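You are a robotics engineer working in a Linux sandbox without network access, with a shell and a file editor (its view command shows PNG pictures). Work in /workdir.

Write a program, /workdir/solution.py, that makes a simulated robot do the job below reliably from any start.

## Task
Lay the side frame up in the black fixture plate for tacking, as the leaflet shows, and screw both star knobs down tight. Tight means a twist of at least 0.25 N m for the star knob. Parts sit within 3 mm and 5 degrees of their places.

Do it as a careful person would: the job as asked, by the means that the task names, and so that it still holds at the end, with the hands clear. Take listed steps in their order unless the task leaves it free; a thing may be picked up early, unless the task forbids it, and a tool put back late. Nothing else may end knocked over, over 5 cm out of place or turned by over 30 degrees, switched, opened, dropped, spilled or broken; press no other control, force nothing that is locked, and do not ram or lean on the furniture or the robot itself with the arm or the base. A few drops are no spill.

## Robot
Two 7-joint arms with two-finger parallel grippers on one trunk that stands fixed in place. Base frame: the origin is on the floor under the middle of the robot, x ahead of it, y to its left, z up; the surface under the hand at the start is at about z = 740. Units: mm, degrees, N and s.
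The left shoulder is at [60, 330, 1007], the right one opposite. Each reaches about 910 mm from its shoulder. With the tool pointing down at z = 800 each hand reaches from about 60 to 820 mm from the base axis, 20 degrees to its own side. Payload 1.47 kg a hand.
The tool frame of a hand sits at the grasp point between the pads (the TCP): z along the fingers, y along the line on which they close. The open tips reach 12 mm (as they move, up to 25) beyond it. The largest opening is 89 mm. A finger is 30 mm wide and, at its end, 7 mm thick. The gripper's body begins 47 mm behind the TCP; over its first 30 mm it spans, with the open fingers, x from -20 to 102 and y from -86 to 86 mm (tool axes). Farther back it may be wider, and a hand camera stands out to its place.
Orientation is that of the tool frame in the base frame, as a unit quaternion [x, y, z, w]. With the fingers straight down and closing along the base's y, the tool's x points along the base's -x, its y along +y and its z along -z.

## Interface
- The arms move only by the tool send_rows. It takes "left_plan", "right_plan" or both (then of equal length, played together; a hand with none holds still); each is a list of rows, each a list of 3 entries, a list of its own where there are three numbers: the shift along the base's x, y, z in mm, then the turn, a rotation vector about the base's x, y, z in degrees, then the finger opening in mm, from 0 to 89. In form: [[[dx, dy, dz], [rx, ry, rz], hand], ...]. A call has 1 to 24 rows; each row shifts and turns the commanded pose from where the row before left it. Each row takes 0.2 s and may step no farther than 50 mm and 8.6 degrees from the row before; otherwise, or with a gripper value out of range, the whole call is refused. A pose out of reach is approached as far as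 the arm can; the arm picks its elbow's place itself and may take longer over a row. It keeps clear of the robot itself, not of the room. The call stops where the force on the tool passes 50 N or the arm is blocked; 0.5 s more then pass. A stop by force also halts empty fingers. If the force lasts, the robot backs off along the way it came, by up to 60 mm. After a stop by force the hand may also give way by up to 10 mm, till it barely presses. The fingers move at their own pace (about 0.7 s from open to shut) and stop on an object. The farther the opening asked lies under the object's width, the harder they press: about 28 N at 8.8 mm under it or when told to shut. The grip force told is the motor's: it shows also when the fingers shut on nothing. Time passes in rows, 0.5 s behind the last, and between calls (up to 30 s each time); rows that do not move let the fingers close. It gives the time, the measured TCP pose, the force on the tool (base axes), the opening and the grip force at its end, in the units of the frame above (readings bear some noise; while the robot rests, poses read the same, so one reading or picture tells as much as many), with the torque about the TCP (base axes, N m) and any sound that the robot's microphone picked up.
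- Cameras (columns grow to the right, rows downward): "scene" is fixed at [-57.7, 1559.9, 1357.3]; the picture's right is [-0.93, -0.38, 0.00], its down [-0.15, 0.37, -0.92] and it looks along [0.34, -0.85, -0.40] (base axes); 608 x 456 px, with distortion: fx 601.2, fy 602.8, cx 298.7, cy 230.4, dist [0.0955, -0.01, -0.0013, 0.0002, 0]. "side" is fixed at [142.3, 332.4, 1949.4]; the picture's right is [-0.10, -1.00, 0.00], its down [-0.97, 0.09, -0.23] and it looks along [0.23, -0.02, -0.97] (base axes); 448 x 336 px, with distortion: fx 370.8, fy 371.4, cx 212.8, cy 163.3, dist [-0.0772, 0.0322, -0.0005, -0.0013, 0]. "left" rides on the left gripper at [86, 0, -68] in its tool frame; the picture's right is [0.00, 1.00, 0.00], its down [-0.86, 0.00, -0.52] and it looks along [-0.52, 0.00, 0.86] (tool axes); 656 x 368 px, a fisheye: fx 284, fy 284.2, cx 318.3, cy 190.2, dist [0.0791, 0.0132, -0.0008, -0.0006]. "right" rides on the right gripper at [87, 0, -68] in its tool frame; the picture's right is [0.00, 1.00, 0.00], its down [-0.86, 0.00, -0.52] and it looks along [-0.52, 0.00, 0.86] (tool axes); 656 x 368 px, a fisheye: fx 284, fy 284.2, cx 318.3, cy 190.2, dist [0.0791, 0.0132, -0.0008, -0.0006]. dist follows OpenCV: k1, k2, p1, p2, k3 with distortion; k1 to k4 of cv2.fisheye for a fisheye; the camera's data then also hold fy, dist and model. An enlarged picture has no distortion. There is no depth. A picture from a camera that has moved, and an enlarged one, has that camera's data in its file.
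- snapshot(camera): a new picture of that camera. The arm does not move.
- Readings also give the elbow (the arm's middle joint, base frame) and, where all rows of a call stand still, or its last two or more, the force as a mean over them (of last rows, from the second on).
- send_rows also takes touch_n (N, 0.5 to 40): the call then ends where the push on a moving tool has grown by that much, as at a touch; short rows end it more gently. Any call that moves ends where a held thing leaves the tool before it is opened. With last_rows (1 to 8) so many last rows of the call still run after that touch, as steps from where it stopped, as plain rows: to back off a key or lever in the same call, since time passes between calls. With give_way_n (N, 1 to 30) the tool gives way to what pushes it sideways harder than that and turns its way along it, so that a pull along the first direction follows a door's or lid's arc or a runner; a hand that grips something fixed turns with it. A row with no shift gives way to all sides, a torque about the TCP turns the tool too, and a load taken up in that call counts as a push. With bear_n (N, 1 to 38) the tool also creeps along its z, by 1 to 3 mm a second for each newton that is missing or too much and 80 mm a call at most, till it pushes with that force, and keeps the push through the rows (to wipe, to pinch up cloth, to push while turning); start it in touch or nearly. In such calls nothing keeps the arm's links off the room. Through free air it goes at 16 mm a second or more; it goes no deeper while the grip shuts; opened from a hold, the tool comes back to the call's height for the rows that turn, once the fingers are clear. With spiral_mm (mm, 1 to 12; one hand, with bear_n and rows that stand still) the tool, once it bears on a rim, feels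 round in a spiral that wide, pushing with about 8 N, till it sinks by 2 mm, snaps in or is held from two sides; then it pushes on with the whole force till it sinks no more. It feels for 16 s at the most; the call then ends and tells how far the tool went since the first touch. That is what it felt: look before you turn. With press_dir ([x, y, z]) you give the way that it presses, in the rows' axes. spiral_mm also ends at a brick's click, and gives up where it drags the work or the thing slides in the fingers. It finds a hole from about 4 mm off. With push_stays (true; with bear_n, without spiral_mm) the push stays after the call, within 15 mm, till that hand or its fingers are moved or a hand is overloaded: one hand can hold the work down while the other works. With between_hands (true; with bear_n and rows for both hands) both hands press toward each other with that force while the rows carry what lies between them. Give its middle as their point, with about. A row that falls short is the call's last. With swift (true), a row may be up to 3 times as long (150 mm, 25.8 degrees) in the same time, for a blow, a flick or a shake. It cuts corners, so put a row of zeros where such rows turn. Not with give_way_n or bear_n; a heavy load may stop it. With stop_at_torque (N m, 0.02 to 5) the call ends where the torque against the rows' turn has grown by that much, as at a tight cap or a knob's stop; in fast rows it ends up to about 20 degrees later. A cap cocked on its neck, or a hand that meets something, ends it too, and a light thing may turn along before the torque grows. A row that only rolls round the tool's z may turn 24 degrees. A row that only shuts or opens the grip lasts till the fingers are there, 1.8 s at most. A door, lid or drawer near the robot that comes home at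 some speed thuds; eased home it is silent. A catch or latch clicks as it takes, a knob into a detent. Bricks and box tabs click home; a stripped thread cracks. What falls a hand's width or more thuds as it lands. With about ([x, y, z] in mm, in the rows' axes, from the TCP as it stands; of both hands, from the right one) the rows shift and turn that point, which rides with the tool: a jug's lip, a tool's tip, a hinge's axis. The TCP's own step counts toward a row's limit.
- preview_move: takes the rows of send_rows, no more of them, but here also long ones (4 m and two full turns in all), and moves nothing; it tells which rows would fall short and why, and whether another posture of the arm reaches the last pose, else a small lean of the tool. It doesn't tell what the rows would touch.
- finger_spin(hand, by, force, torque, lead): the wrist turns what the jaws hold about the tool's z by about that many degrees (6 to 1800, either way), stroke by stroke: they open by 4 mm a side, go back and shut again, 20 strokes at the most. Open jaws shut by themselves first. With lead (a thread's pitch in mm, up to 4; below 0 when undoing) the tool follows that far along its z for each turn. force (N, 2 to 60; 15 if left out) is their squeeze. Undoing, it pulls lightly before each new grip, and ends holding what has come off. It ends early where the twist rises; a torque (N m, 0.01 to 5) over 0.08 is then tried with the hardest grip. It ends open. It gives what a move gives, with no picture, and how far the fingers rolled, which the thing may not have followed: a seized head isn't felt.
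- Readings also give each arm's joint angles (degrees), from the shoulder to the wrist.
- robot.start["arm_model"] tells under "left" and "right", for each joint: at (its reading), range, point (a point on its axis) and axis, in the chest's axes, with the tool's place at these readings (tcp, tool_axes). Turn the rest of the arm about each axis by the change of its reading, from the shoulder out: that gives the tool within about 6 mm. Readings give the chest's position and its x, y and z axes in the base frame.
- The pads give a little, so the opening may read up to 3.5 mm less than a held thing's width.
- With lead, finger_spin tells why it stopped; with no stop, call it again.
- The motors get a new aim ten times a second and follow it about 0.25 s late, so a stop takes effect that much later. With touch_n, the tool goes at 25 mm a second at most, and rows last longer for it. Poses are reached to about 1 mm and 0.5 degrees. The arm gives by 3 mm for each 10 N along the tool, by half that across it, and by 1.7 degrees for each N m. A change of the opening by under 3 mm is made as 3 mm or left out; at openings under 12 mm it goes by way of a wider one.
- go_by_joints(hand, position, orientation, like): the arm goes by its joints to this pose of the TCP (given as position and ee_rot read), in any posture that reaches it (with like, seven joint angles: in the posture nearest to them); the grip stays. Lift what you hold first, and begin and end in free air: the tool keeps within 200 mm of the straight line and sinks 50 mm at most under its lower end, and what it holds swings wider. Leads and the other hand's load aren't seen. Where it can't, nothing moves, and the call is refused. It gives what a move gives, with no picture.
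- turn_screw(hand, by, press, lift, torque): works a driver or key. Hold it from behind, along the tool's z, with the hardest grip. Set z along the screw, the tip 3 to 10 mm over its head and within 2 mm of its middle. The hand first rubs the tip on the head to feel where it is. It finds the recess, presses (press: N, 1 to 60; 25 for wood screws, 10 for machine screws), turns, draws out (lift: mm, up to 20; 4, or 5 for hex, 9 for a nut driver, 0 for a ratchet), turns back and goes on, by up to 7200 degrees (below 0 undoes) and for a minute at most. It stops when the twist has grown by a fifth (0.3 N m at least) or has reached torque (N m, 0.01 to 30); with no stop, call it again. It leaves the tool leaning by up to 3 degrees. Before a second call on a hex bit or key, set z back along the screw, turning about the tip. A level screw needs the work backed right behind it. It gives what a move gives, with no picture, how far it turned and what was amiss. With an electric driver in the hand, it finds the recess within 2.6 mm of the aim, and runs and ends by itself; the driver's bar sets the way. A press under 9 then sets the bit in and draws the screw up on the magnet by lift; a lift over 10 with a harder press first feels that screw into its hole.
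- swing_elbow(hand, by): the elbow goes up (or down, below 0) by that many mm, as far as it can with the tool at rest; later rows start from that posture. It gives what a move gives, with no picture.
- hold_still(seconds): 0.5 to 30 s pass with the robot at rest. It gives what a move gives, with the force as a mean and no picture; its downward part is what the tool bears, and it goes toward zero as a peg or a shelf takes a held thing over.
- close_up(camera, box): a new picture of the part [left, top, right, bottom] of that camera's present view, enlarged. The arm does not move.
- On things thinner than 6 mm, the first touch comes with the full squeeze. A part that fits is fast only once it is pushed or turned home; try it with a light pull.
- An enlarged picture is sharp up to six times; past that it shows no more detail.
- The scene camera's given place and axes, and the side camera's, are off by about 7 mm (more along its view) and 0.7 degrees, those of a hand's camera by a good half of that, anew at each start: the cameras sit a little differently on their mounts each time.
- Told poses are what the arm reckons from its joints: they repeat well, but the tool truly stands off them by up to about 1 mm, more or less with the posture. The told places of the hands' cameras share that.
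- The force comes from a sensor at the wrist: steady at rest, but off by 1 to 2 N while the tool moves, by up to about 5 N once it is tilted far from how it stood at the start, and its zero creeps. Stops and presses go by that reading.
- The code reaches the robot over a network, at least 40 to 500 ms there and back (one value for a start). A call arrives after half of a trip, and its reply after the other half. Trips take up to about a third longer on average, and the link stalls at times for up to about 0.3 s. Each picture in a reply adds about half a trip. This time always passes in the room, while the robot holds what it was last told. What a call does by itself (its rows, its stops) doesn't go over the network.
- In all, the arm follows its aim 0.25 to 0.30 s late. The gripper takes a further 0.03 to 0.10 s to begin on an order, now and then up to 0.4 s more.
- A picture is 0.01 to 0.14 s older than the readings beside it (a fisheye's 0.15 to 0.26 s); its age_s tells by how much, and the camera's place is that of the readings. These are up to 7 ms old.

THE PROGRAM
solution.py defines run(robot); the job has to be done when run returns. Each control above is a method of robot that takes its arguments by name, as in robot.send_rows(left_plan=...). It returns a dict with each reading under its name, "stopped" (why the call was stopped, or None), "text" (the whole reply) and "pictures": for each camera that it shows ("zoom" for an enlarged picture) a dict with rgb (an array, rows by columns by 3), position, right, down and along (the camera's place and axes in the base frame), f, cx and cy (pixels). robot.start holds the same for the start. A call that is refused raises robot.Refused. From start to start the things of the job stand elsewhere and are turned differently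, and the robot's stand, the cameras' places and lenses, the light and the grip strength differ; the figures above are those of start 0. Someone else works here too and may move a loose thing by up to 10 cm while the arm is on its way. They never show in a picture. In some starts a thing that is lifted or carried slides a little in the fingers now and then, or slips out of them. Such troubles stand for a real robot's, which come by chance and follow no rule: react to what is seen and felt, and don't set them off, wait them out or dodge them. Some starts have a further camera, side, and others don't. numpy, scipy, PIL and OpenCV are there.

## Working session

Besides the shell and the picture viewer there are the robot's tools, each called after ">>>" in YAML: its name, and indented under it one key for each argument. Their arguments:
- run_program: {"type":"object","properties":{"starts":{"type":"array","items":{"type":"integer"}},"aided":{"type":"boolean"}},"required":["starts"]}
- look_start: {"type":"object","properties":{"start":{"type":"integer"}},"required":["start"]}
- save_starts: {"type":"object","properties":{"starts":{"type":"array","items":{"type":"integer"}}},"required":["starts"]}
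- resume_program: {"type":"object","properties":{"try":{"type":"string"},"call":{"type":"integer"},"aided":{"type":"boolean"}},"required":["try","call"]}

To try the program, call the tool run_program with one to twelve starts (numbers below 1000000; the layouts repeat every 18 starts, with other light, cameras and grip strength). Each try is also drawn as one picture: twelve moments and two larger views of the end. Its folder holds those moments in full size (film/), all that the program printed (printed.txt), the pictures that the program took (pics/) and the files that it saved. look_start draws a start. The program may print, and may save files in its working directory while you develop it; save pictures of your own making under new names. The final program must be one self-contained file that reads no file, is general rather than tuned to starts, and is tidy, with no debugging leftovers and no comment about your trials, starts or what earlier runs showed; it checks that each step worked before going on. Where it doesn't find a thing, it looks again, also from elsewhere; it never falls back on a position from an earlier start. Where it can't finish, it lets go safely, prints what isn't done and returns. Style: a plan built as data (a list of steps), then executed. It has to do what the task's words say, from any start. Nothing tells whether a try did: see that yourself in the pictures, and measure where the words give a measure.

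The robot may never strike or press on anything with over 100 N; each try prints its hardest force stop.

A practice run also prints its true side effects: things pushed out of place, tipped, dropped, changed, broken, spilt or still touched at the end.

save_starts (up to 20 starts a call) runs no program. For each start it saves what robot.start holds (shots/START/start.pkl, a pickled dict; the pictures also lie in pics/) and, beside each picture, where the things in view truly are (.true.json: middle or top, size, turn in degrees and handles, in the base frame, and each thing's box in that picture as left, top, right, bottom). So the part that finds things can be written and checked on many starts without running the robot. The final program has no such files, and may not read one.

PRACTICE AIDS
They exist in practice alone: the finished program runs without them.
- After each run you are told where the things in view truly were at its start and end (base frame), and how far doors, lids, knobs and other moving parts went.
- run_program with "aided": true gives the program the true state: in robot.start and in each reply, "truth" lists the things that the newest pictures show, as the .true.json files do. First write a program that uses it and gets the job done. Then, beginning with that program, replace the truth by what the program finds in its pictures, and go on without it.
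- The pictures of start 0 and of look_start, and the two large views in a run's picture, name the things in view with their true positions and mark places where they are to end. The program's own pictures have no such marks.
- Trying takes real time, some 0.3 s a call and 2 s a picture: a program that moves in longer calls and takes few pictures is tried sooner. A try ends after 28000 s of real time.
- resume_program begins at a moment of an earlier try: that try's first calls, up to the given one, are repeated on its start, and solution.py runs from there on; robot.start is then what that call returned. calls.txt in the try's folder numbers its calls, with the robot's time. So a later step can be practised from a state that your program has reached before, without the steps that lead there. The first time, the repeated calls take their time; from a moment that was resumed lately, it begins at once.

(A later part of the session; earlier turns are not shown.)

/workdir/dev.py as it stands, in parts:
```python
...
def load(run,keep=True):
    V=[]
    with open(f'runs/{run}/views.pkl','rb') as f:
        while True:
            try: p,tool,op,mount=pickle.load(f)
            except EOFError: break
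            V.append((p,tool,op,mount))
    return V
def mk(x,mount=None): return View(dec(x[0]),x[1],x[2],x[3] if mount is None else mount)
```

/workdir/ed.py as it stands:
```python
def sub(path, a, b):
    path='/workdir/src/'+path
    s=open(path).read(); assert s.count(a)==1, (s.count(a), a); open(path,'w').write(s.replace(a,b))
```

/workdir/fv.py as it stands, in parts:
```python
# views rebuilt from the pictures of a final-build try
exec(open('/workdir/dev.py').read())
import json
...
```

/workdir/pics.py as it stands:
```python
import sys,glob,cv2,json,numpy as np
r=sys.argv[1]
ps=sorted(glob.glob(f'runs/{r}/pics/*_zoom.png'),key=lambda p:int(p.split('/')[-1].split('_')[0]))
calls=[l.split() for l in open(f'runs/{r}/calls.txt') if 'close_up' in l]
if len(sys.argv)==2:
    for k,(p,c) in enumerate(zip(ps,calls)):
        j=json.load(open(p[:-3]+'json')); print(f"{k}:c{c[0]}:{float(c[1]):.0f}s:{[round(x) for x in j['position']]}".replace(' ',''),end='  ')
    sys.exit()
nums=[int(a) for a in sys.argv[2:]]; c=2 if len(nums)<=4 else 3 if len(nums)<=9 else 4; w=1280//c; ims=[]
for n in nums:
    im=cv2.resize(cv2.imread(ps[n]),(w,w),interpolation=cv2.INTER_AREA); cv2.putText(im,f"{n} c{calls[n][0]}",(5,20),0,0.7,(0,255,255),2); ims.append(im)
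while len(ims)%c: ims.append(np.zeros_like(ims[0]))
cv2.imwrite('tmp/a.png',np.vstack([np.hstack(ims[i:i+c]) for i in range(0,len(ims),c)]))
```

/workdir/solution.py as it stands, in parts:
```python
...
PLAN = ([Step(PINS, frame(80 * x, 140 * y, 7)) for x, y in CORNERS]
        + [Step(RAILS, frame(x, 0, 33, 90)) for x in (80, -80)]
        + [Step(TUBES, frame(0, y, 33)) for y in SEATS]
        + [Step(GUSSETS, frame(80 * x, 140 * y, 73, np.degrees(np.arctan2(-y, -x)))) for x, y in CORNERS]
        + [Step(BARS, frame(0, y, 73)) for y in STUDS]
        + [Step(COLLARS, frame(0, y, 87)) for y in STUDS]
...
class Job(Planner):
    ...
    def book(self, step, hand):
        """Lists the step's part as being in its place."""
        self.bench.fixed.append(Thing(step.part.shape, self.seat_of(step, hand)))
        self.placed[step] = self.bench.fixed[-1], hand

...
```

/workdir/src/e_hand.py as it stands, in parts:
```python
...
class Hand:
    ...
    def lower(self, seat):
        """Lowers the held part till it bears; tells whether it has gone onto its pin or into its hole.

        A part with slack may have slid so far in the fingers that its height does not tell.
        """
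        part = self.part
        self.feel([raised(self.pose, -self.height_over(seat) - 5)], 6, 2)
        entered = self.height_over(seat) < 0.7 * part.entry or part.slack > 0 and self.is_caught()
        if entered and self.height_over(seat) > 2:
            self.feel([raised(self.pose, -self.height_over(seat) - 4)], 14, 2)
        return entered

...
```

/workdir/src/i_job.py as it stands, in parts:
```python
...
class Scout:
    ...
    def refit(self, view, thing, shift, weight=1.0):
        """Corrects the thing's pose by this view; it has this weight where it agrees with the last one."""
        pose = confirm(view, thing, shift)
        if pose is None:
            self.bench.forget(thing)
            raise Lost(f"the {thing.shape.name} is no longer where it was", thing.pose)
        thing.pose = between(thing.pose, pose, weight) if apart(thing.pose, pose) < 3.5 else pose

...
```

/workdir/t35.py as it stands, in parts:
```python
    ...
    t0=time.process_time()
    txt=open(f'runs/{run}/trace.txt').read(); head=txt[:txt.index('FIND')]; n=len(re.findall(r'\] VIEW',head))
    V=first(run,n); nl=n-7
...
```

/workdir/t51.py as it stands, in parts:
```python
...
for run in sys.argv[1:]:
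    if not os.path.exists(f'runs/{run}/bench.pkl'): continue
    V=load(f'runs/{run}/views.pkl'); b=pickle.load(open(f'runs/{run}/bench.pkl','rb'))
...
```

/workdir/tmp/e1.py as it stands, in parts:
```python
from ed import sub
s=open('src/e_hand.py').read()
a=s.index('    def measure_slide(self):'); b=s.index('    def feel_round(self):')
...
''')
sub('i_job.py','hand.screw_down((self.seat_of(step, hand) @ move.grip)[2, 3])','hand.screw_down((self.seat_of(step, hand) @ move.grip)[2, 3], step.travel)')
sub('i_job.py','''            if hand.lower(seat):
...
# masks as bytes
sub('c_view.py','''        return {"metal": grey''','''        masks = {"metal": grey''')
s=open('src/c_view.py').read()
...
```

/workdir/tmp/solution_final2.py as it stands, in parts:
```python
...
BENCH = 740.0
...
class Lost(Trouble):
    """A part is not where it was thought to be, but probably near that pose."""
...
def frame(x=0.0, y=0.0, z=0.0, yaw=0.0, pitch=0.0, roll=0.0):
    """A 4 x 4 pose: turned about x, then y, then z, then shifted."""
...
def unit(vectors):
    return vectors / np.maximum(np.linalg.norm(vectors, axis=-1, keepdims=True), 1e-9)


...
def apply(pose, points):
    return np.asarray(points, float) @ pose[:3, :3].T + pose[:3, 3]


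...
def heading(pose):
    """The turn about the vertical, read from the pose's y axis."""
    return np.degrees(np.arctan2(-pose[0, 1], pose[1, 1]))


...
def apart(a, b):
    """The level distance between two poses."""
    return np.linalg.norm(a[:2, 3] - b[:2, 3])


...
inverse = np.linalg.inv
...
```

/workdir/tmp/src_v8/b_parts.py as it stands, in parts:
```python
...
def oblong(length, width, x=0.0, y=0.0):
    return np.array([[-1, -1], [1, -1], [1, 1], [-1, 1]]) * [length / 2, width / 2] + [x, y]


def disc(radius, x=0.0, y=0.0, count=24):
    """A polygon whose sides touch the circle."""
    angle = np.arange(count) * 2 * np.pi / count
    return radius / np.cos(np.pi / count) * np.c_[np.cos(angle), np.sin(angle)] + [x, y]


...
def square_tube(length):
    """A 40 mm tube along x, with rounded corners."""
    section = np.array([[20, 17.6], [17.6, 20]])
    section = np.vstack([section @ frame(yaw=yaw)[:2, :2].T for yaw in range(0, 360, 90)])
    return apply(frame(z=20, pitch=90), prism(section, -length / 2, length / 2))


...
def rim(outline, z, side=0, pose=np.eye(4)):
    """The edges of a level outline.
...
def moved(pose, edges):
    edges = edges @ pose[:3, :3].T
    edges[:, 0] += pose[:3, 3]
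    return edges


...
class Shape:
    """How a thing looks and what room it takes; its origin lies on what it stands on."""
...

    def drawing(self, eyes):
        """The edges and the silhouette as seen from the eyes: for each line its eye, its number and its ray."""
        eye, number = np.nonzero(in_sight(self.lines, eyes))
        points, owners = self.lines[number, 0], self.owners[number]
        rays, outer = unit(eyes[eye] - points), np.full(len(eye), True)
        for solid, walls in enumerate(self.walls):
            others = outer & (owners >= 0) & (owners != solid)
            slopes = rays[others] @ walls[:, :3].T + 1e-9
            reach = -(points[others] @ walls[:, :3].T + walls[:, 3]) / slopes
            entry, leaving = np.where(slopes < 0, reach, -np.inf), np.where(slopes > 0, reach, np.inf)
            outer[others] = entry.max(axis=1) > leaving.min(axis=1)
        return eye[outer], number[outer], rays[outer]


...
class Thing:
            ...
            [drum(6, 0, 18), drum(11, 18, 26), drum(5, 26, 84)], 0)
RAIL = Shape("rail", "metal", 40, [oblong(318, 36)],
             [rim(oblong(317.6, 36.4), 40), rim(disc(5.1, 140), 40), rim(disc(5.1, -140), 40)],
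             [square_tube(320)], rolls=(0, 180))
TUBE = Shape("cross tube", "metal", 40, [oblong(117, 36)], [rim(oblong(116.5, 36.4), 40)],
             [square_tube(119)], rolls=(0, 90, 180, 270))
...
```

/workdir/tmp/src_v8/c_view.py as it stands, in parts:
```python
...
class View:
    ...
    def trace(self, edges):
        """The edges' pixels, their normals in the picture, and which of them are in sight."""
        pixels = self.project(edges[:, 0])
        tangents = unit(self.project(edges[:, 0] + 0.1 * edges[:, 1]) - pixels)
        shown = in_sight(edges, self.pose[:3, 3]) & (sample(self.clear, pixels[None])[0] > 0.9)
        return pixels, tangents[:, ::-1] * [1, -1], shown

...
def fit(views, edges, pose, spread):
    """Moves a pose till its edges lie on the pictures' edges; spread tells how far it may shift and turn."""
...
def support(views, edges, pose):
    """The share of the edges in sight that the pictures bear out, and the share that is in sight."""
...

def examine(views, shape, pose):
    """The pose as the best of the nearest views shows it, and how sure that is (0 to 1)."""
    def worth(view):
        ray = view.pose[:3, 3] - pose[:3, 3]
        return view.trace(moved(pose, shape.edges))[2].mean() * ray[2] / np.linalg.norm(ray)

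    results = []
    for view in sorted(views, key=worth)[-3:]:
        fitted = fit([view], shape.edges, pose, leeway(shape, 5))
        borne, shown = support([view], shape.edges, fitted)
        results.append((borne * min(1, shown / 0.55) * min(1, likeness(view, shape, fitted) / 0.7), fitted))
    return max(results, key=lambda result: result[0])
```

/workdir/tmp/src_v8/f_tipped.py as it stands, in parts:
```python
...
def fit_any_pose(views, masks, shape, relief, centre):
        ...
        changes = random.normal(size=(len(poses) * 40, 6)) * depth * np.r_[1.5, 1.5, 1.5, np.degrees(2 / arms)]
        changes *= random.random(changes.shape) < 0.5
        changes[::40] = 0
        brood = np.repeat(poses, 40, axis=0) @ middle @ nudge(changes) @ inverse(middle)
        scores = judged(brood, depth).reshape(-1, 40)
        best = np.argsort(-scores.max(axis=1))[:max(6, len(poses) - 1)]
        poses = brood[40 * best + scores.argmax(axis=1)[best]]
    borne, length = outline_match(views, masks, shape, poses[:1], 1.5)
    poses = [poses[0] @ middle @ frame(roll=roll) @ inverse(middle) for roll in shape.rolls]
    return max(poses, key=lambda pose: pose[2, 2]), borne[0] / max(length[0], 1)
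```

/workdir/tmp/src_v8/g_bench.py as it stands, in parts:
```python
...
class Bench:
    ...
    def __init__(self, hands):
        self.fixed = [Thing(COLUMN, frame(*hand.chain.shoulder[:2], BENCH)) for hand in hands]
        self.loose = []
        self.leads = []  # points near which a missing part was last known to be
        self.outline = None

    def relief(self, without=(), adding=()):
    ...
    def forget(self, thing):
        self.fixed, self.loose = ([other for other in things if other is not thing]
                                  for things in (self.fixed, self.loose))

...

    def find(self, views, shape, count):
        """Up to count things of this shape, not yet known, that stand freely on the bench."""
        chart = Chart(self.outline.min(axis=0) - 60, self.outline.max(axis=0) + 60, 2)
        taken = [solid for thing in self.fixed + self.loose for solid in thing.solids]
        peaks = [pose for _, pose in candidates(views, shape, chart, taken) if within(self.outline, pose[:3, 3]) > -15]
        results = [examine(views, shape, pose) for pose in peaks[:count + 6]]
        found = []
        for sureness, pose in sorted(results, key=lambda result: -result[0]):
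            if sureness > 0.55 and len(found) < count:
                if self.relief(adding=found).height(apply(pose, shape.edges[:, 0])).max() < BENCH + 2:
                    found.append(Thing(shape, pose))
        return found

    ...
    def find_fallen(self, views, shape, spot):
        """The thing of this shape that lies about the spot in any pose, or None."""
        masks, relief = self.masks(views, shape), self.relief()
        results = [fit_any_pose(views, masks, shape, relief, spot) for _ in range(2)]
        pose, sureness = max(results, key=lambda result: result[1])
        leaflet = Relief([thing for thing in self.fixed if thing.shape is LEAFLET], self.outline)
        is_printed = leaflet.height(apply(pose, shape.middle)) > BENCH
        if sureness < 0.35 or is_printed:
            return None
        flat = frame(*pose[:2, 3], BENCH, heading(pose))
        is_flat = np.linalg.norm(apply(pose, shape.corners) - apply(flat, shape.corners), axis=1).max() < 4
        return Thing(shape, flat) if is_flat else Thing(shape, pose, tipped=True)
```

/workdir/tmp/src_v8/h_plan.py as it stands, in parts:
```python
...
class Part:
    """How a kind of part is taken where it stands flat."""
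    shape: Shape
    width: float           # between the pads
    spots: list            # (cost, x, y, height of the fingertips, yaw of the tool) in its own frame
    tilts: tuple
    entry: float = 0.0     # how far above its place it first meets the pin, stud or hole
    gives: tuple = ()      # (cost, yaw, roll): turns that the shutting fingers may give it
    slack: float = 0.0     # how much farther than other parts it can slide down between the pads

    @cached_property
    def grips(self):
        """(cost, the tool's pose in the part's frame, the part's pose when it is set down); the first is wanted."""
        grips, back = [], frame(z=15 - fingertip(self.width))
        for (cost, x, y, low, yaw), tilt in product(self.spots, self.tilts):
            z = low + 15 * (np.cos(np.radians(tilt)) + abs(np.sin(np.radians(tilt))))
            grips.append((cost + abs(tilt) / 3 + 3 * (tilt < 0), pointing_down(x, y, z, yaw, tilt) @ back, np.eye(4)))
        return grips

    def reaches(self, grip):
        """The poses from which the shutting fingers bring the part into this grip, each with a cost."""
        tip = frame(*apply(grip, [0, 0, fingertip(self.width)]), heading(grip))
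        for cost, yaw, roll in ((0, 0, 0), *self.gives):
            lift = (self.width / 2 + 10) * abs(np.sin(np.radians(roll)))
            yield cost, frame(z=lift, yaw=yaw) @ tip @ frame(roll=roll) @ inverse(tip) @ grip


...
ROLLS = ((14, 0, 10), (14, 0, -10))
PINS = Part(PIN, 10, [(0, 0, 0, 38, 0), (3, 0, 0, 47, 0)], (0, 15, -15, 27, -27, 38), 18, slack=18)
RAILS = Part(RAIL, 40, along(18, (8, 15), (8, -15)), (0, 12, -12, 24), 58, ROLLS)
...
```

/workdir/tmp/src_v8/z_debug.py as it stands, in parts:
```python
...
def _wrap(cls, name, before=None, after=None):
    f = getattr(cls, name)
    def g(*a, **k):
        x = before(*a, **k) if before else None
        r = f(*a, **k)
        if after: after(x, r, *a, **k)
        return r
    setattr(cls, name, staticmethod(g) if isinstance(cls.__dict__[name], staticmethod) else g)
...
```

```bash
cd /workdir; cp -r src tmp/src_v9; python3 - <<'E'
from ed import sub
sub('b_parts.py','''RAIL = Shape("rail", "metal", 40, [oblong(318, 36)],
             [rim(oblong(317.6, 36.4), 40), rim(disc(5.1, 140), 40), rim(disc(5.1, -140), 40)],
             [square_tube(320)], rolls=(0, 180))
''','''HOLE, HOLE_PLACES = rim(disc(5.1), 40), (frame(140), frame(-140))
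RAIL = Shape("rail", "metal", 40, [oblong(318, 36)],
             [rim(oblong(317.6, 36.4), 40)] + [moved(place, HOLE) for place in HOLE_PLACES],
             [square_tube(320)], rolls=(0, 90, 180, 270))
''')
sub('b_parts.py','''    def drawing(self, eyes):''','''    def rolled(self, pose, rolls):
        """The most upright of the poses that these turns about its own length give."""
        middle = frame(*self.middle)
        return max((pose @ middle @ frame(roll=roll) @ inverse(middle) for roll in rolls), key=lambda new: new[2, 2])

    def drawing(self, eyes):''')
sub('c_view.py','''def examine(views, shape, pose):
    """The pose as the best of the nearest views shows it, and how sure that is (0 to 1)."""
    def worth(view):
        ray = view.pose[:3, 3] - pose[:3, 3]
        return view.trace(moved(pose, shape.edges))[2].mean() * ray[2] / np.linalg.norm(ray)

    results = []
    for view in sorted(views, key=worth)[-3:]:
''','''def best_views(views, shape, pose):
    """The three views that show most of the thing, and most nearly from above."""
    def worth(view):
        return view.trace(moved(pose, shape.edges))[2].mean() * unit(view.pose[:3, 3] - pose[:3, 3])[2]

    return sorted(views, key=worth)[-3:]


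def shows_holes(views, pose):
    """Whether a rail has its holes on top; but for them it looks the same on its side."""
    return any(np.prod(support([view], HOLE, fit([view], HOLE, pose @ place, [6, 4, 0, 0, 0, 0]))) > 0.45
               for view, place in product(best_views(views, RAIL, pose), HOLE_PLACES))


def examine(views, shape, pose):
    """The pose as the best of the nearest views shows it, and how sure that is (0 to 1)."""
    results = []
    for view in best_views(views, shape, pose):
''')
sub('f_tipped.py','''    poses = [poses[0] @ middle @ frame(roll=roll) @ inverse(middle) for roll in shape.rolls]
    return max(poses, key=lambda pose: pose[2, 2]), borne[0] / max(length[0], 1)
''','''    return shape.rolled(poses[0], shape.rolls), borne[0] / max(length[0], 1)
''')
sub('g_bench.py','''        self.leads = []  # points near which a missing part was last known to be
''','''        self.leads = []    # points near which a missing part was last known to be
        self.refuted = []  # things that a closer look did not bear out
''')
sub('g_bench.py','''    def find(self, views, shape, count):''','''    def thing_at(self, views, shape, pose):
        """The thing that the views show at this pose; if it was refuted there before, it cannot lie flat."""
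        if shape is RAIL and not shows_holes(views, pose):
            pose = shape.rolled(pose, (90, -90))
        flat = frame(*pose[:2, 3], BENCH, heading(pose))
        is_flat = np.linalg.norm(apply(pose, shape.corners) - apply(flat, shape.corners), axis=1).max() < 4
        is_refuted = any(thing.shape is shape and apart(thing.pose, flat) < 5 for thing in self.refuted)
        return Thing(shape, flat) if is_flat and not is_refuted else Thing(shape, pose, tipped=True)

    def find(self, views, shape, count):''')
sub('g_bench.py','''                    found.append(Thing(shape, pose))''','''                    found.append(self.thing_at(views, shape, pose))''')
sub('g_bench.py','''        if sureness < 0.35 or is_printed:
            return None
        flat = frame(*pose[:2, 3], BENCH, heading(pose))
        is_flat = np.linalg.norm(apply(pose, shape.corners) - apply(flat, shape.corners), axis=1).max() < 4
        return Thing(shape, flat) if is_flat else Thing(shape, pose, tipped=True)''','''        return None if sureness < 0.35 or is_printed else self.thing_at(views, shape, pose)''')
sub('i_job.py','''            self.bench.forget(thing)
            raise Lost(f"the {thing.shape.name} is no longer where it was", thing.pose)''','''            self.bench.forget(thing)
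            self.bench.refuted.append(thing)
            raise Lost(f"the {thing.shape.name} is no longer where it was", thing.pose)''')
sub('h_plan.py','''    slack: float = 0.0     # how much farther than other parts it can slide down between the pads
''','''    slack: float = 0.0     # how much farther than other parts it can slide down between the pads
    push: float = 6.0      # the force with which it is tried on its place
''')
sub('h_plan.py','''18, slack=18)''','''18, slack=18, push=14)''')
sub('e_hand.py','''- 5)], 6, 2)
        entered''','''- 5)], part.push, 2)
        entered''')
E
cat > t53.py <<'E'
# best hole score of each upright rail in the survey views
exec(open('/workdir/dev.py').read())
import os,re
def score(views,pose):
    return sorted([round(float(np.prod(support([view], HOLE, fit([view], HOLE, pose @ place, [6, 4, 0, 0, 0, 0])))),2) for view, place in product(best_views(views, RAIL, pose), HOLE_PLACES)])[::-1][:3]
def first(run,n):
    V=[]
    with open(f'runs/{run}/views.pkl','rb') as f:
        while len(V)<n:
            try: V.append(pickle.load(f))
            except EOFError: break
    return V
for run in sys.argv[1:]:
    if not os.path.exists(f'runs/{run}/bench.pkl'): continue
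    txt=open(f'runs/{run}/trace.txt').read(); head=txt[:txt.index('FIND')]; n=len(re.findall(r'\] VIEW',head))
    V=first(run,n); nl=n-7; b=pickle.load(open(f'runs/{run}/bench.pkl','rb'))
    vs=[mk(x,b['mounts'][0 if k<nl else 1]) for k,x in enumerate(V)]
    print(run,[score(vs,p) for nme,p in b['loose'] if nme=='rail'],flush=True)
E
timeout 550 python3 t53.py $(ls runs/*/views.pkl | sed 's/runs\///; s/\/views.pkl//' | grep -E '^0(2[0-9]|3)')
```

```text
020_start36 [[0.92, 0.71, 0.38], [0.75, 0.71, 0.42]]
020_start38 [[1.0, 0.92, 0.88], [1.0, 1.0, 0.92]]
020_start42 [[0.88, 0.83, 0.62], [0.92, 0.92, 0.67]]
020_start49 [[0.96, 0.88, 0.88], [0.96, 0.88, 0.88]]
020_start50 [[1.0, 1.0, 0.88], [1.0, 1.0, 1.0]]
020_start52 [[1.0, 0.71, 0.54], [1.0, 1.0, 0.96]]
021_start49 [[0.96, 0.92, 0.88], [1.0, 1.0, 0.92]]
021_start50 [[1.0, 0.92, 0.92], [0.96, 0.96, 0.92]]
022_start42 [[0.88, 0.79, 0.58], [1.0, 0.96, 0.62]]
022_start43 [[0.92, 0.58, 0.54], [1.0, 0.92, 0.71]]
022_start51 [[0.83, 0.54, 0.46], [0.79, 0.67, 0.58]]
022_start55 [[1.0, 0.96, 0.96], [1.0, 0.96, 0.88]]
022_start57 [[1.0, 1.0, 1.0], [1.0, 1.0, 1.0]]
022_start62 [[1.0, 0.92, 0.67], [0.92, 0.83, 0.79]]
023_start40 [[0.96, 0.88, 0.83], [0.83, 0.79, 0.75]]
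023_start41 [[1.0, 1.0, 0.96], [1.0, 1.0, 0.96]]
023_start45 [[1.0, 0.92, 0.88], [0.88, 0.67, 0.58]]
023_start46 [[1.0, 0.96, 0.92], [1.0, 1.0, 0.46]]
023_start47 [[0.92, 0.88, 0.38], [0.88, 0.79, 0.79]]
024_start41 [[1.0, 1.0, 0.96], [1.0, 1.0, 1.0]]
024_start45 [[0.96, 0.92, 0.88], [0.79, 0.67, 0.62]]
025_start39 [[0.96, 0.92, 0.71], [0.96, 0.83, 0.79]]
025_start44 [[1.0, 0.96, 0.92], [1.0, 1.0, 1.0]]
025_start45 [[1.0, 0.92, 0.92], [0.92, 0.71, 0.58]]
025_start48 [[0.96, 0.92, 0.83], [0.92, 0.88, 0.83]]
025_start53 [[1.0, 0.88, 0.79], [0.83, 0.79, 0.79]]
028_start101 [[0.96, 0.96, 0.92], [0.92, 0.92, 0.88]]
028_start102 [[1.0, 0.96, 0.71], [1.0, 1.0, 0.96]]
028_start103 [[0.88, 0.83, 0.67], [1.0, 0.88, 0.88]]
028_start105 [[1.0, 0.83, 0.83], [1.0, 0.79, 0.75]]
028_start108 [[1.0, 0.96, 0.62], [1.0, 1.0, 0.62]]
028_start109 [[0.96, 0.83, 0.67], [0.92, 0.75, 0.5]]
028_start111 [[0.96, 0.88, 0.79], [0.96, 0.88, 0.62]]
029_start111 [[0.88, 0.79, 0.71], [1.0, 0.92, 0.88]]
029_start112 [[1.0, 1.0, 1.0], [1.0, 1.0, 1.0]]
029_start113 [[1.0, 1.0, 1.0], [0.96, 0.96, 0.83]]
029_start114 [[1.0, 0.96, 0.92], [1.0, 0.96, 0.92]]
029_start115 [[0.88, 0.83, 0.46], [0.5, 0.42, 0.42]]
029_start116 [[0.96, 0.92, 0.33], [0.83, 0.83, 0.67]]
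030_start117 [[1.0, 0.88, 0.88], [0.96, 0.92, 0.79]]
030_start118 [[0.96, 0.92, 0.83], [0.92, 0.88, 0.88]]
030_start119 [[0.88, 0.88, 0.83], [1.0, 0.96, 0.83]]
030_start120 [[0.96, 0.92, 0.88], [1.0, 0.88, 0.79]]
030_start121 [[0.92, 0.88, 0.88], [1.0, 0.58, 0.46]]
030_start122 [[1.0, 1.0, 0.96], [1.0, 1.0, 1.0]]
031_start123 [[1.0, 1.0, 0.92], [1.0, 0.92, 0.92]]
031_start124 [[0.79, 0.75, 0.71], [0.92, 0.83, 0.29]]
031_start125 [[1.0, 0.96, 0.96], [0.96, 0.92, 0.92]]
031_start126 [[1.0, 1.0, 1.0], [1.0, 1.0, 0.96]]
031_start127 [[1.0, 0.75, 0.54], [0.96, 0.96, 0.71]]
031_start128 [[0.96, 0.92, 0.92], [1.0, 0.88, 0.79]]
```

```bash
cd /workdir; sed -i 's/\[6, 4, 0, 0, 0, 0\]))) > 0.45/[6, 4, 0, 0, 0, 0]))) > 0.42/' src/c_view.py; ls shots | tr '\n' ' '; cat runs/036_start232/printed.txt; sed -n 255,285p runs/036_start232/calls.txt | tr '\n' ';'; python3 pics.py 036_start232 | cut -c1-1500; cat build.sh
```

```text
0 1 10 11 12 13 14 15 16 17 2 232 3 4 5 53 54 56 6 63 64 65 66 67 68 69 7 70 71 72 73 74 75 76 77 78 79 8 80 81 82 83 84 85 86 87 88 89 9 90 91 92 93 94 95 96 97 98 99 pin (-80, 140): the pin did not go home
pin (-80, 140): the pin is not in its place
rail (80, 0): the rail slipped out of the fingers
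rail (80, 0): the rail is no longer where it was
rail (80, 0): the rail is no longer where it was
rail (80, 0): the rail is no longer where it was
rail (80, 0): the rail is no longer where it was
rail (80, 0): the rail is no longer where it was
rail (80, 0): the rail is no longer where it was
rail (80, 0): the rail did not go home
rail (80, 0): the rail is not in its place
rail (80, 0): the rail did not go home
rail (80, 0): the rail is not in its place
rail (80, 0): the rail did not go home
rail (80, 0): the rail is not in its place
Stopped: too many tries at the rail (80, 0). Not done: rail (80, 0), rail (-80, 0), cross tube (0, 140), cross tube (0, 0), cross tube (0, -140), gusset (80, 140), gusset (80, -140), gusset (-80, 140), gusset (-80, -140), clamp bar (0, 62), clamp bar (0, -62), collar (0, 62), collar (0, -62), star knob (0, 62), star knob (0, -62)
255 591.8 s send_rows;256 593.5 s send_rows;257 593.8 s close_up;258 605.1 s send_rows;259 607.1 s go_by_joints;260 608.2 s send_rows;261 608.5 s close_up;262 611.4 s send_rows;263 611.7 s close_up;264 613.2 s send_rows;265 614.6 s send_rows;266 618.5 s send_rows;267 619.8 s send_rows;268 621.2 s send_rows;269 622.6 s send_rows;270 625.6 s send_rows;271 631.0 s send_rows;272 633.2 s go_by_joints;273 634.3 s send_rows;274 635.7 s send_rows;275 636.1 s close_up;276 641.1 s send_rows;277 643.2 s go_by_joints;278 644.2 s send_rows;279 644.6 s close_up;280 648.5 s send_rows;281 650.1 s go_by_joints;282 651.2 s send_rows;283 651.5 s close_up;284 656.2 s send_rows;285 656.5 s close_up;0:c8:20s:[500,229,1199]  1:c10:24s:[437,391,978]  2:c12:28s:[467,329,997]  3:c14:32s:[452,152,1014]  4:c18:38s:[405,-67,998]  5:c22:44s:[388,-12,978]  6:c26:55s:[283,298,1190]  7:c30:63s:[334,630,1190]  8:c32:66s:[594,579,1188]  9:c38:82s:[375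,38,979]  10:c40:86s:[400,177,1013]  11:c42:90s:[482,19,999]  12:c46:96s:[467,-37,980]  13:c48:103s:[283,0,1190]  14:c50:108s:[332,-330,1191]  15:c54:114s:[592,-279,1190]  16:c56:137s:[530,108,1103]  17:c58:141s:[573,51,1110]  18:c62:148s:[614,-7,1104]  19:c67:161s:[181,154,1103]  20:c69:166s:[253,151,1111]  21:c73:173s:[306,104,1103]  22:c79:201s:[379,-51,970]  23:c81:206s:[440,-113,932]  24:c97:239s:[572,289,965]  25:c101:256s:[250,34,970]  26:c103:261s:[296,-40,932]  27:c118:292s:[566,-10,965]  28:c122:306s:[580,-208,972]  29:c124:309s:[624,-252,954]  30:c209:486s:[373,250,966]  31:c213:492s:[460,288,949]  32:c217:499s:[373,202,948]  33:c221:513s:[474,374,972]  34:c223:517s:[560,375,931]  35:c237:546s:[395,258,965]  36:c239:560s:[604,-159,971]  37:c241:563s:[649,-204,955]  38:c257:594s:[401,-18,965]  39:c261:608s:[406,506,1069]  40:c263:612s:[490,508,904]  41:c275:636s:[390,466,1103]  42:c279:645s:[428,403,1109]  43:c283:652s:[417,335,1102]  44:c285:656s:[439,242,1120]  45:c289:664s:[496,436,1175]  46:c291:667s:[692,486,1120]  47:c293:672s:[356,582,1119]  48:c297:712s:[444,476,1068]  49:c301:722s:[396,530,1102]  50:c305:729s:[443,474,1110]  51:c309:737s:[444,404,1102]  52:c311:742s:[402,291,1080]  53:c315:749s:[424,492,1135]  54:c317:
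#!/bin/bash
# build.sh [final] : concatenates src/ into solution.py
cd /workdir
if [ "$1" = final ]; then cat src/[a-y]_*.py > solution.py; else cat src/[a-z]_*.py > solution.py; fi
mkdir -p tmp/b && cd tmp/b && python3 -c "import runpy; runpy.run_path('/workdir/solution.py')" && wc -l /workdir/solution.py
```

>>> save_starts:
  starts: [232]

```text
shots/232: start.pkl, pics/000_scene.true.json, pics/000_right.true.json, pics/000_left.true.json, pics/000_side.true.json
```

```bash
cd /workdir; ./build.sh; python3 - <<'E'
import pickle
s=pickle.load(open('shots/232/start.pkl','rb'))
extra={k:s[k] for k in s if k=='arm_model' or k.startswith('chest')}
import json
def plain(x):
    import numpy as np
    if isinstance(x,dict): return {k:plain(v) for k,v in x.items()}
    if isinstance(x,(list,tuple,np.ndarray)): return [plain(v) for v in x]
    if isinstance(x,np.generic): return x.item()
    return x
shim='''
_EXTRA=%r
_run3=run
def _bookpins(x,r,j,*a):
    for step in PLAN[:4]:
        if step not in j.placed: j.book(step,j.left); j.home.add(step)
_wrap(Scout,"take_stock",lambda j,v:_bookpins(0,0,j))
def run(robot):
    for k,v in _EXTRA.items(): robot.start.setdefault(k,v)
    _run3(robot)
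'''%plain(extra)
open('tmp/shim232.py','w').write(shim)
E
cat tmp/shim232.py >> solution.py; tail -c 600 solution.py
```

```text
2073 /workdir/solution.py
 0.2303, 0.0], [-0.1477, -0.6243, 0.7671], [-0.6247, 0.6602, 0.417], [0.7554, 0.6461, 0.1087], [-0.6501, 0.7598, 0.0018], [0.0014, 0.0036, -1.0]], 'slides': [False, False, False, False, False, False, False], 'tcp': [389.1, -249.1, 111.0], 'tool_axes': [[-1.0, 0.0, -0.0014], [0.0, 1.0, 0.0036], [0.0014, 0.0036, -1.0]]}}}
_run3=run
def _bookpins(x,r,j,*a):
    for step in PLAN[:4]:
        if step not in j.placed: j.book(step,j.left); j.home.add(step)
_wrap(Scout,"take_stock",lambda j,v:_bookpins(0,0,j))
def run(robot):
    for k,v in _EXTRA.items(): robot.start.setdefault(k,v)
    _run3(robot)
```

>>> resume_program:
  try: "036_start232"
  call: 271

```text
start 232: the program ran to its end; ended at 2448 s after 691 calls; force stops 2, the hardest at 50 N; side effects: none; picture: runs/041_start232/film.png
truly, at the start (base frame, mm): locating pin middle [254.0, 36.0, 782.0], turned 160.0 degrees; corner gusset middle [293.0, 385.0, 751.0], turned -175.0 degrees; locating pin middle [580.0, -207.0, 782.0], turned 85.0 degrees; corner gusset middle [419.0, 407.0, 751.0], turned 162.0 degrees; locating pin middle [605.0, -159.0, 782.0], turned 149.0 degrees; corner gusset middle [606.0, 417.0, 751.0], turned -164.0 degrees; locating pin middle [380.0, -52.0, 782.0], turned -46.0 degrees; corner gusset middle [290.0, 165.0, 751.0], turned 100.0 degrees; short cross tube middle [271.0, -104.0, 760.0], turned 6.0 degrees; short cross tube middle [278.0, -353.0, 760.0], turned 163.0 degrees; short cross tube middle [523.0, -373.0, 760.0], turned 167.0 degrees; drilled rail middle [405.0, 510.0, 760.0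], turned 0.0 degrees; clamp bar middle [418.0, -180.0, 747.0], turned -90.0 degrees; thrust collar middle [280.0, -22.0, 746.0], turned 58.0 degrees; drilled rail middle [403.0, 659.0, 760.0], turned 170.0 degrees; clamp bar middle [475.0, -157.0, 747.0], turned -90.0 degrees
truly, at the end (base frame, mm): locating pin middle [534.0, 8.0, 791.0], turned -165.0 degrees; corner gusset middle [293.0, 385.0, 751.0], turned -175.0 degrees; locating pin middle [375.0, 290.0, 789.0], turned 29.0 degrees; corner gusset middle [419.0, 407.0, 751.0], turned 162.0 degrees; locating pin middle [375.0, 10.0, 789.0], turned 143.0 degrees; corner gusset middle [606.0, 417.0, 751.0], turned -164.0 degrees; locating pin middle [537.0, 288.0, 790.0], turned -15.0 degrees; corner gusset middle [290.0, 165.0, 751.0], turned 100.0 degrees; short cross tube middle [271.0, -104.0, 760.0], turned 6.0 degrees; short cross tube middle [278.0, -353.0, 760.0], turned 163.0 degrees; short cross tube middle [523.0, -373.0, 760.0], turned 167.0 degrees; drilled rail middle [517.0, 333.0, 791.0], turned 76.0 degrees; clamp bar middle [418.0, -180.0, 747.0], turned -90.0 degrees; thrust collar middle [280.0, -22.0, 746.0], turned 58.0 degrees; drilled rail middle [536.0, 147.0, 812.0], turned 89.0 degrees; clamp bar middle [475.0, -157.0, 747.0], turned -90.0 degrees
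rail (80, 0): the rail is not in its place
rail (80, 0): the left hand did not get through: stopped in row 5 (left hand): the force on the tool passed its limit at 50 N (the readings are from after the stop); the commanded pose is now the measured one
rail (80, 0): the rail slipped out of the fingers
rail (80, 0): the rail slipped out of the fingers
rail (80, 0): the rail slipped out of the fingers
rail (80, 0): the rail slipped out of the fingers
rail (80, 0): the rail slipped out of the fingers
rail (80, 0): the rail slipped out of the fingers
rail (80, 0): the rail slipped out of the fingers
rail (80, 0): the rail slipped out of the fingers
rail (80, 0): the fingers met something on their way to the rail
rail (80, 0): the rail slipped out of the fingers
rail (80, 0): the rail slipped out of the fingers
rail (80, 0): the left hand did not get through: stopped in row 4 (left hand): the force on the tool passed its limit at 50 N (the readings are from after the stop); the commanded pose is now the measured one
Stopped: too many tries at the rail (80, 0). Not done: rail (80, 0), rail (-80, 0), cross tube (0, 140), cross tube (0, 0), cross tube (0, -140), gusset (80, 140), gusset (80, -140), gusset (-80, 140), gusset (-80, -140), clamp bar (0, 62), clamp bar (0, -62), collar (0, 62), collar (0, -62), star knob (0, 62), star knob (0, -62)
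```

```bash
cd /workdir; cp tmp/solution_final2.py solution.py; grep -v '    \. ' runs/041_start232/trace.txt | grep -v VIEW | cut -c1-210 | head -120
```

```text
[724|53] FIND pin rack [(530.0, -179.0, -90.0)] [0.82]
[724|53] FIND rail [(404.0, 657.0, -10.0)] [0.89, 0.28, 0.24, 0.2, 0.12, 0.12]
[724|53] FIND cross tube [(522.0, -373.0, -13.0), (271.0, -104.0, 6.0), (278.0, -352.0, -17.0)] [0.96, 0.92, 0.92, 0.68, 0.54, 0.46]
[724|53] FIND gusset [(393.0, 393.0, 27.0), (266.0, 184.0, -36.0), (274.0, 362.0, 50.0), (592.0, 390.0, 60.0)] [0.93, 0.9, 0.82, 0.66, 0.11, 0.1]
[724|53] FIND clamp bar [(416.0, -177.0, -90.0), (473.0, -154.0, -90.0)] [0.95, 0.91, 0.31, 0.25, 0.24, 0.23]
[724|53] FIND collar [(322.0, 68.0, -0.0), (279.0, -19.0, -0.0)] [1.0, 0.98, 0.56, 0.56, 0.52, 0.17]
[724|53] FIND star knob [(324.0, -215.0, 0.0), (303.0, 292.0, 18.0)] [0.96, 0.96, 0.28, 0.21, 0.16, 0.14]
[756|61] FIND rail [] [0.04, 0.03]
[783|72] FIND rail [] []
[809|83] FIND rail [] [0.18]
[839|96] FIND rail [] [0.09]
[865|107] FIND rail [] []
[891|118] FIND rail [] [0.12, 0.11]
[912|129] FIND rail [] []
[942|142] FIND rail [] [0.14, 0.09, 0.09]
[968|153] FIND rail [] []
[993|164] FIND rail [] []
[1025|177] FIND rail [] [0.32, 0.23, 0.19, 0.15, 0.13, 0.11]
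[1051|188] FIND rail [] []
[1081|200] FIND rail [] []
[1110|213] FIND rail [] [0.37, 0.18, 0.11, 0.11, 0.09, 0.09]
[1139|226] FIND rail [] []
[1160|236] FIND rail [] []
[1178|246] FIND rail [] []
[1201|255] FIND rail [] [0.09, 0.06]
[1231|268] FIND rail [] [0.19]
[1251|275] FIND rail [] [0.13, 0.12, 0.12, 0.09]
[1251|275] SURVEY [array([453.7, 149.5, 740. ,   0. ,   0. ]), array([453.7, 152. , 740. ,  -0.1,   0. ])] [array([-2.61, -0.3 , -3.97, -0.67,  0.09,  0.25]), array([ 0.97,  1.49,  1.92,  0.13, -0.18, -0.25])] 
[1251|275] STEP pin (80, 140)
[1256|277] FIT sight PIN view 76 d [1.31 0.5  0.   0.   0.   0.  ] sup [0.58 1.  ]
[1256|277] STEP pin (80, -140)
[1262|281] FIT sight PIN view 77 d [0.53 0.57 0.   0.   0.   0.  ] sup [0.81 1.  ]
[1262|281] STEP pin (-80, 140)
[1269|285] FIT sight PIN view 78 d [ 0.98 -0.    0.    0.    0.    0.  ] sup [0.69 1.  ]
[1269|285] STEP pin (-80, -140)
[1275|289] FIT sight PIN view 79 d [0.82 1.05 0.   0.   0.   0.  ] sup [0.83 1.  ]
[1275|289] STEP rail (80, 0)
[1291|293] FIT refit RAIL view 80 d [-0.53  0.61  0.    0.    0.    0.02] sup [0.88 1.  ]
[1291|293] MOVE rail left direct 0.6 pick [403.5 657.5 782.  170.1   0. ] 51 put [533.7 149.5 815.   90.    0. ] 51
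[1294|295] FIT refit RAIL view 81 d [-0.77  0.56  0.    0.    0.    0.19] sup [0.96 0.63]
[1306|302] WEIGH 0.03
[1324|308] LOWER rail True off [-2.6  -2.3  25.2  -0.16 -0.16 -0.65]
[1333|315] FIT sight RAIL view 82 d [-2.88 -4.7   0.    0.    0.    0.72] sup [0.18 1.  ]
[1337|317] FIT sight RAIL view 83 d [-10.36  -0.05   0.     0.     0.     0.68] sup [0.32 1.  ]
[1342|319] FIT sight RAIL view 84 d [-6.85 -5.62  0.    0.    0.   -0.32] sup [0.4 1. ]
[1342|319] TROUBLE the rail is not in its place
[1364|330] FIND rail [] [0.12, 0.02, 0.02, 0.01, 0.01, 0.01]
[1364|330] SPOT rail [85, 86, 87] [473.72 181.51 770.  ]
[1385|340] FIND rail [] [0.1, 0.04, 0.04, 0.03, 0.02, 0.02]
[1385|340] ANY rail [88, 89, 90, 91] spot [473.72 181.51 770.  ] sure 0.28 mid [546.21 130.64 802.92] z [-0.08 -0.07  0.99] truth None None None
[1385|340] ANY rail [88, 89, 90, 91] spot [473.72 181.51 770.  ] sure 0.29 mid [546.19 167.89 802.57] z [-0.15  0.06  0.99] truth None None None
[1385|340] SPOT rail [85, 86, 87] [557.72 189.51 770.  ]
[1429|349] FIND rail [] [0.03, 0.03, 0.03, 0.03, 0.02, 0.02]
[1429|349] ANY rail [92, 93, 94, 95] spot [557.72 189.51 770.  ] sure 0.44 mid [537.8  131.92 811.24] z [ 0.09 -0.08  0.99] truth None None None
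[1429|349] ANY rail [92, 93, 94, 95] spot [557.72 189.51 770.  ] sure 0.51 mid [537.84 145.74 813.37] z [ 0.11 -0.09  0.99] truth None None None
[1429|349] MOVE rail left ASIDE 22.9 pick [540.1 143.9 833.2  89.7   8.4] 51 put [525. 500. 780. 165.   0.] 51
[1473|358] TROUBLE the left hand did not get through: stopped in row 5 (left hand): the force on the tool passed its limit at 50 N (the readings are from after the stop); the commanded pose is now the measured 
[1473|358] DRIVE the left hand did not get through: stopped in row 5 (left hand): the force on the tool passed its limit at 50 N (the readings are from after the stop); the commanded pose is now the measured on
[1475|359] TROUBLE the rail slipped out of the fingers
[1475|359] DRIVE the rail slipped out of the fingers goal [540.1 146.6 917.3  90.8   7.9] n 5 [ 21.94  16.66   0.   102.83  -2.61  68.1  -66.35]
[1500|373] FIND rail [] [0.02, 0.01, 0.01, 0.01, 0.01, 0.01]
[1500|373] SPOT rail [96, 97, 98] [529.5 138.1 810. ]
[1523|383] FIND rail [] [0.25, 0.22, 0.2, 0.07, 0.03]
[1523|383] ANY rail [99, 100, 101, 102] spot [529.5 138.1 810. ] sure 0.41 mid [542.82 143.3  800.33] z [-0.08 -0.03  1.  ] truth None None None
[1523|383] ANY rail [99, 100, 101, 102] spot [529.5 138.1 810. ] sure 0.35 mid [546.04 143.74 792.91] z [-0.25  0.03  0.97] truth None None None
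[1523|383] MOVE rail left ASIDE 21.8 pick [541.3 142.7 820.3 -92.1   4.7] 51 put [525. 500. 780. -15.   0.] 51
[1560|390] TROUBLE the rail slipped out of the fingers
[1560|390] DRIVE the rail slipped out of the fingers goal [538.5 143.2 905.5 -91.1   3.8] n 6 [ 22.33  10.18   0.   115.71  -3.53  51.59 113.42]
[1579|401] FIND rail [] [0.02, 0.02]
[1579|401] SPOT rail [103, 104, 105] [541.7 143.  770. ]
[1600|411] FIND rail [] [0.14, 0.05]
[1600|411] ANY rail [106, 107, 108, 109] spot [541.7 143.  770. ] sure 0.52 mid [537.01 144.3  810.65] z [ 0.02 -0.09  1.  ] truth None None None
[1600|411] ANY rail [106, 107, 108, 109] spot [541.7 143.  770. ] sure 0.42 mid [537.68 131.11 807.66] z [-0.04 -0.07  1.  ] truth None None None
[1600|411] MOVE rail right ASIDE 28.5 pick [537.5 142.4 830.6 -90.9   5.5] 51 put [ 675. -275.  780. -105.    0.] 51
[1648|419] TROUBLE the rail slipped out of the fingers
[1648|419] DRIVE the rail slipped out of the fingers goal [538.1 142.  901.7 -90.9   5.9] n 5 [ 43.06  41.64   0.    68.92   5.45  66.44 -48.02]
[1678|432] FIND rail [] [0.03, 0.02, 0.02]
[1678|432] SPOT rail [110, 111, 112] [529.8 130.7 770. ]
[1699|442] FIND rail [] [0.28, 0.27, 0.19, 0.14, 0.1, 0.09]
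[1699|442] ANY rail [113, 114, 115, 116] spot [529.8 130.7 770. ] sure 0.46 mid [535.81 123.97 809.18] z [-0.01 -0.1   0.99] truth None None None
[1699|442] ANY rail [113, 114, 115, 116] spot [529.8 130.7 770. ] sure 0.54 mid [536.13 145.09 811.64] z [-0.  -0.1  1. ] truth None None None
[1699|442] MOVE rail left ASIDE 28.3 pick [535.7 119.8 828.9  89.1  15.7] 51 put [547.7 493.9 779.7 165.   10. ] 51
[1740|449] TROUBLE the rail slipped out of the fingers
[1740|449] DRIVE the rail slipped out of the fingers goal [536.  119.5 913.9  89.2  15.6] n 6 [ 29.53  17.77   0.   102.73 -14.89  67.66 -54.53]
[1763|461] FIND rail [] []
[1763|461] SPOT rail [117, 118, 119] [531.9  91.1 770. ]
[1787|473] FIND rail [] [0.19, 0.18, 0.16, 0.08, 0.06, 0.05]
[1787|473] ANY rail [120, 121, 122, 123] spot [531.9  91.1 770. ] sure 0.47 mid [540.12 145.27 800.86] z [-0.07 -0.03  1.  ] truth None None None
[1787|473] ANY rail [120, 121, 122, 123] spot [531.9  91.1 770. ] sure 0.42 mid [540.52 143.81 796.79] z [-0.06 -0.03  1.  ] truth None None None
[1787|473] MOVE rail left ASIDE 23.1 pick [538.8 148.1 820.6  88.3   9.1] 51 put [521.6 500.9 779.7 165.   10. ] 51
[1831|483] TROUBLE the rail slipped out of the fingers
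[1831|483] DRIVE the rail slipped out of the fingers goal [536.6 148.9 906.8  88.9   8.5] n 6 [ 18.53   7.68   0.   119.65   8.97  47.59 -78.52]
[1854|495] FIND rail [] [0.02, 0.02, 0.02, 0.01, 0.01, 0.01]
[1854|495] SPOT rail [124, 125, 126] [538.8 149.1 770. ]
[1876|505] FIND rail [] [0.23, 0.03]
[1876|505] ANY rail [127, 128, 129, 130] spot [538.8 149.1 770. ] sure 0.54 mid [534.82 144.96 811.49] z [-0.04 -0.1   0.99] truth None None None
[1876|505] ANY rail [127, 128, 129, 130] spot [538.8 149.1 770. ] sure 0.55 mid [535.23 144.84 811.94] z [-0.05 -0.1   0.99] truth None None None
[1876|505] MOVE rail right ASIDE 30.1 pick [534.3 142.9 831.8  88.5   6.2] 51 put [ 675. -275.  780.   75.    0.] 51
[1930|516] TROUBLE the rail slipped out of the fingers
[1930|516] DRIVE the rail slipped out of the fingers goal [535.3 142.9 902.7  88.6   6.3] n 5 [ 44.29  38.49   0.    74.67   2.23  60.9  134.51]
[1960|529] FIND rail [] [0.07, 0.02, 0.01, 0.01, 0.01, 0.01]
[1960|529] SPOT rail [131, 132, 133] [534.7 143.6 780. ]
[1981|539] FIND rail [] [0.27, 0.25, 0.17, 0.11, 0.06]
[1981|539] ANY rail [134, 135, 136, 137] spot [534.7 143.6 780. ] sure 0.51 mid [537.05 143.47 811.76] z [-0.08 -0.11  0.99] truth None None None
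[1981|539] ANY rail [134, 135, 136, 137] spot [534.7 143.6 780. ] sure 0.53 mid [535.66 145.   811.74] z [-0.  -0.1  1. ] truth None None None
[1981|539] MOVE rail left ASIDE 28.8 pick [536.  159.5 833.  -91.3  15.7] 51 put [509.  504.3 779.7 -15.   10. ] 51
[2019|545] TROUBLE the rail slipped out of the fingers
[2019|545] DRIVE the rail slipped out of the fingers goal [536.3 159.8 917.3 -91.1  15.5] n 6 [ 25.59  13.83   0.   107.83 -15.72  65.25 122.01]
[2037|556] FIND rail [] [0.01, 0.01, 0.01, 0.01, 0.01, 0.01]
[2037|556] SPOT rail [138, 139, 140] [535.8 159.6 790. ]
[2058|566] FIND rail [] [0.17, 0.03]
[2058|566] ANY rail [141, 142, 143, 144] spot [535.8 159.6 790. ] sure 0.33 mid [536.94 133.49 792.08] z [ 0.05 -0.02  1.  ] truth None None None
[2058|566] ANY rail [141, 142, 143, 144] spot [535.8 159.6 790. ] sure 0.53 mid [535.54 144.39 811.18] z [ 0.02 -0.1   0.99] truth None None None
[2058|566] MOVE rail left ASIDE 29.4 pick [535.2 119.  828.4 -91.4  15.8] 51 put [547.7 493.9 779.7 -15.   10. ] 51
[2095|572] TROUBLE the rail slipped out of the fingers
[2095|572] DRIVE the rail slipped out of the fingers goal [535.9 118.6 913.4 -91.1  15.5] n 6 [ 29.46  18.39   0.   101.81 -14.29  68.56 124.5 ]
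[2111|581] FIND rail [] []
[2111|581] SPOT rail [145, 146, 147] [527.3 106.6 790. ]
[2136|593] FIND rail [] [0.25, 0.15, 0.1]
[2136|593] ANY rail [148, 149, 150, 151] spot [527.3 106.6 790. ] sure 0.38 mid [539.48 165.07 794.12] z [-0.1   0.01  1.  ] truth None None None
```

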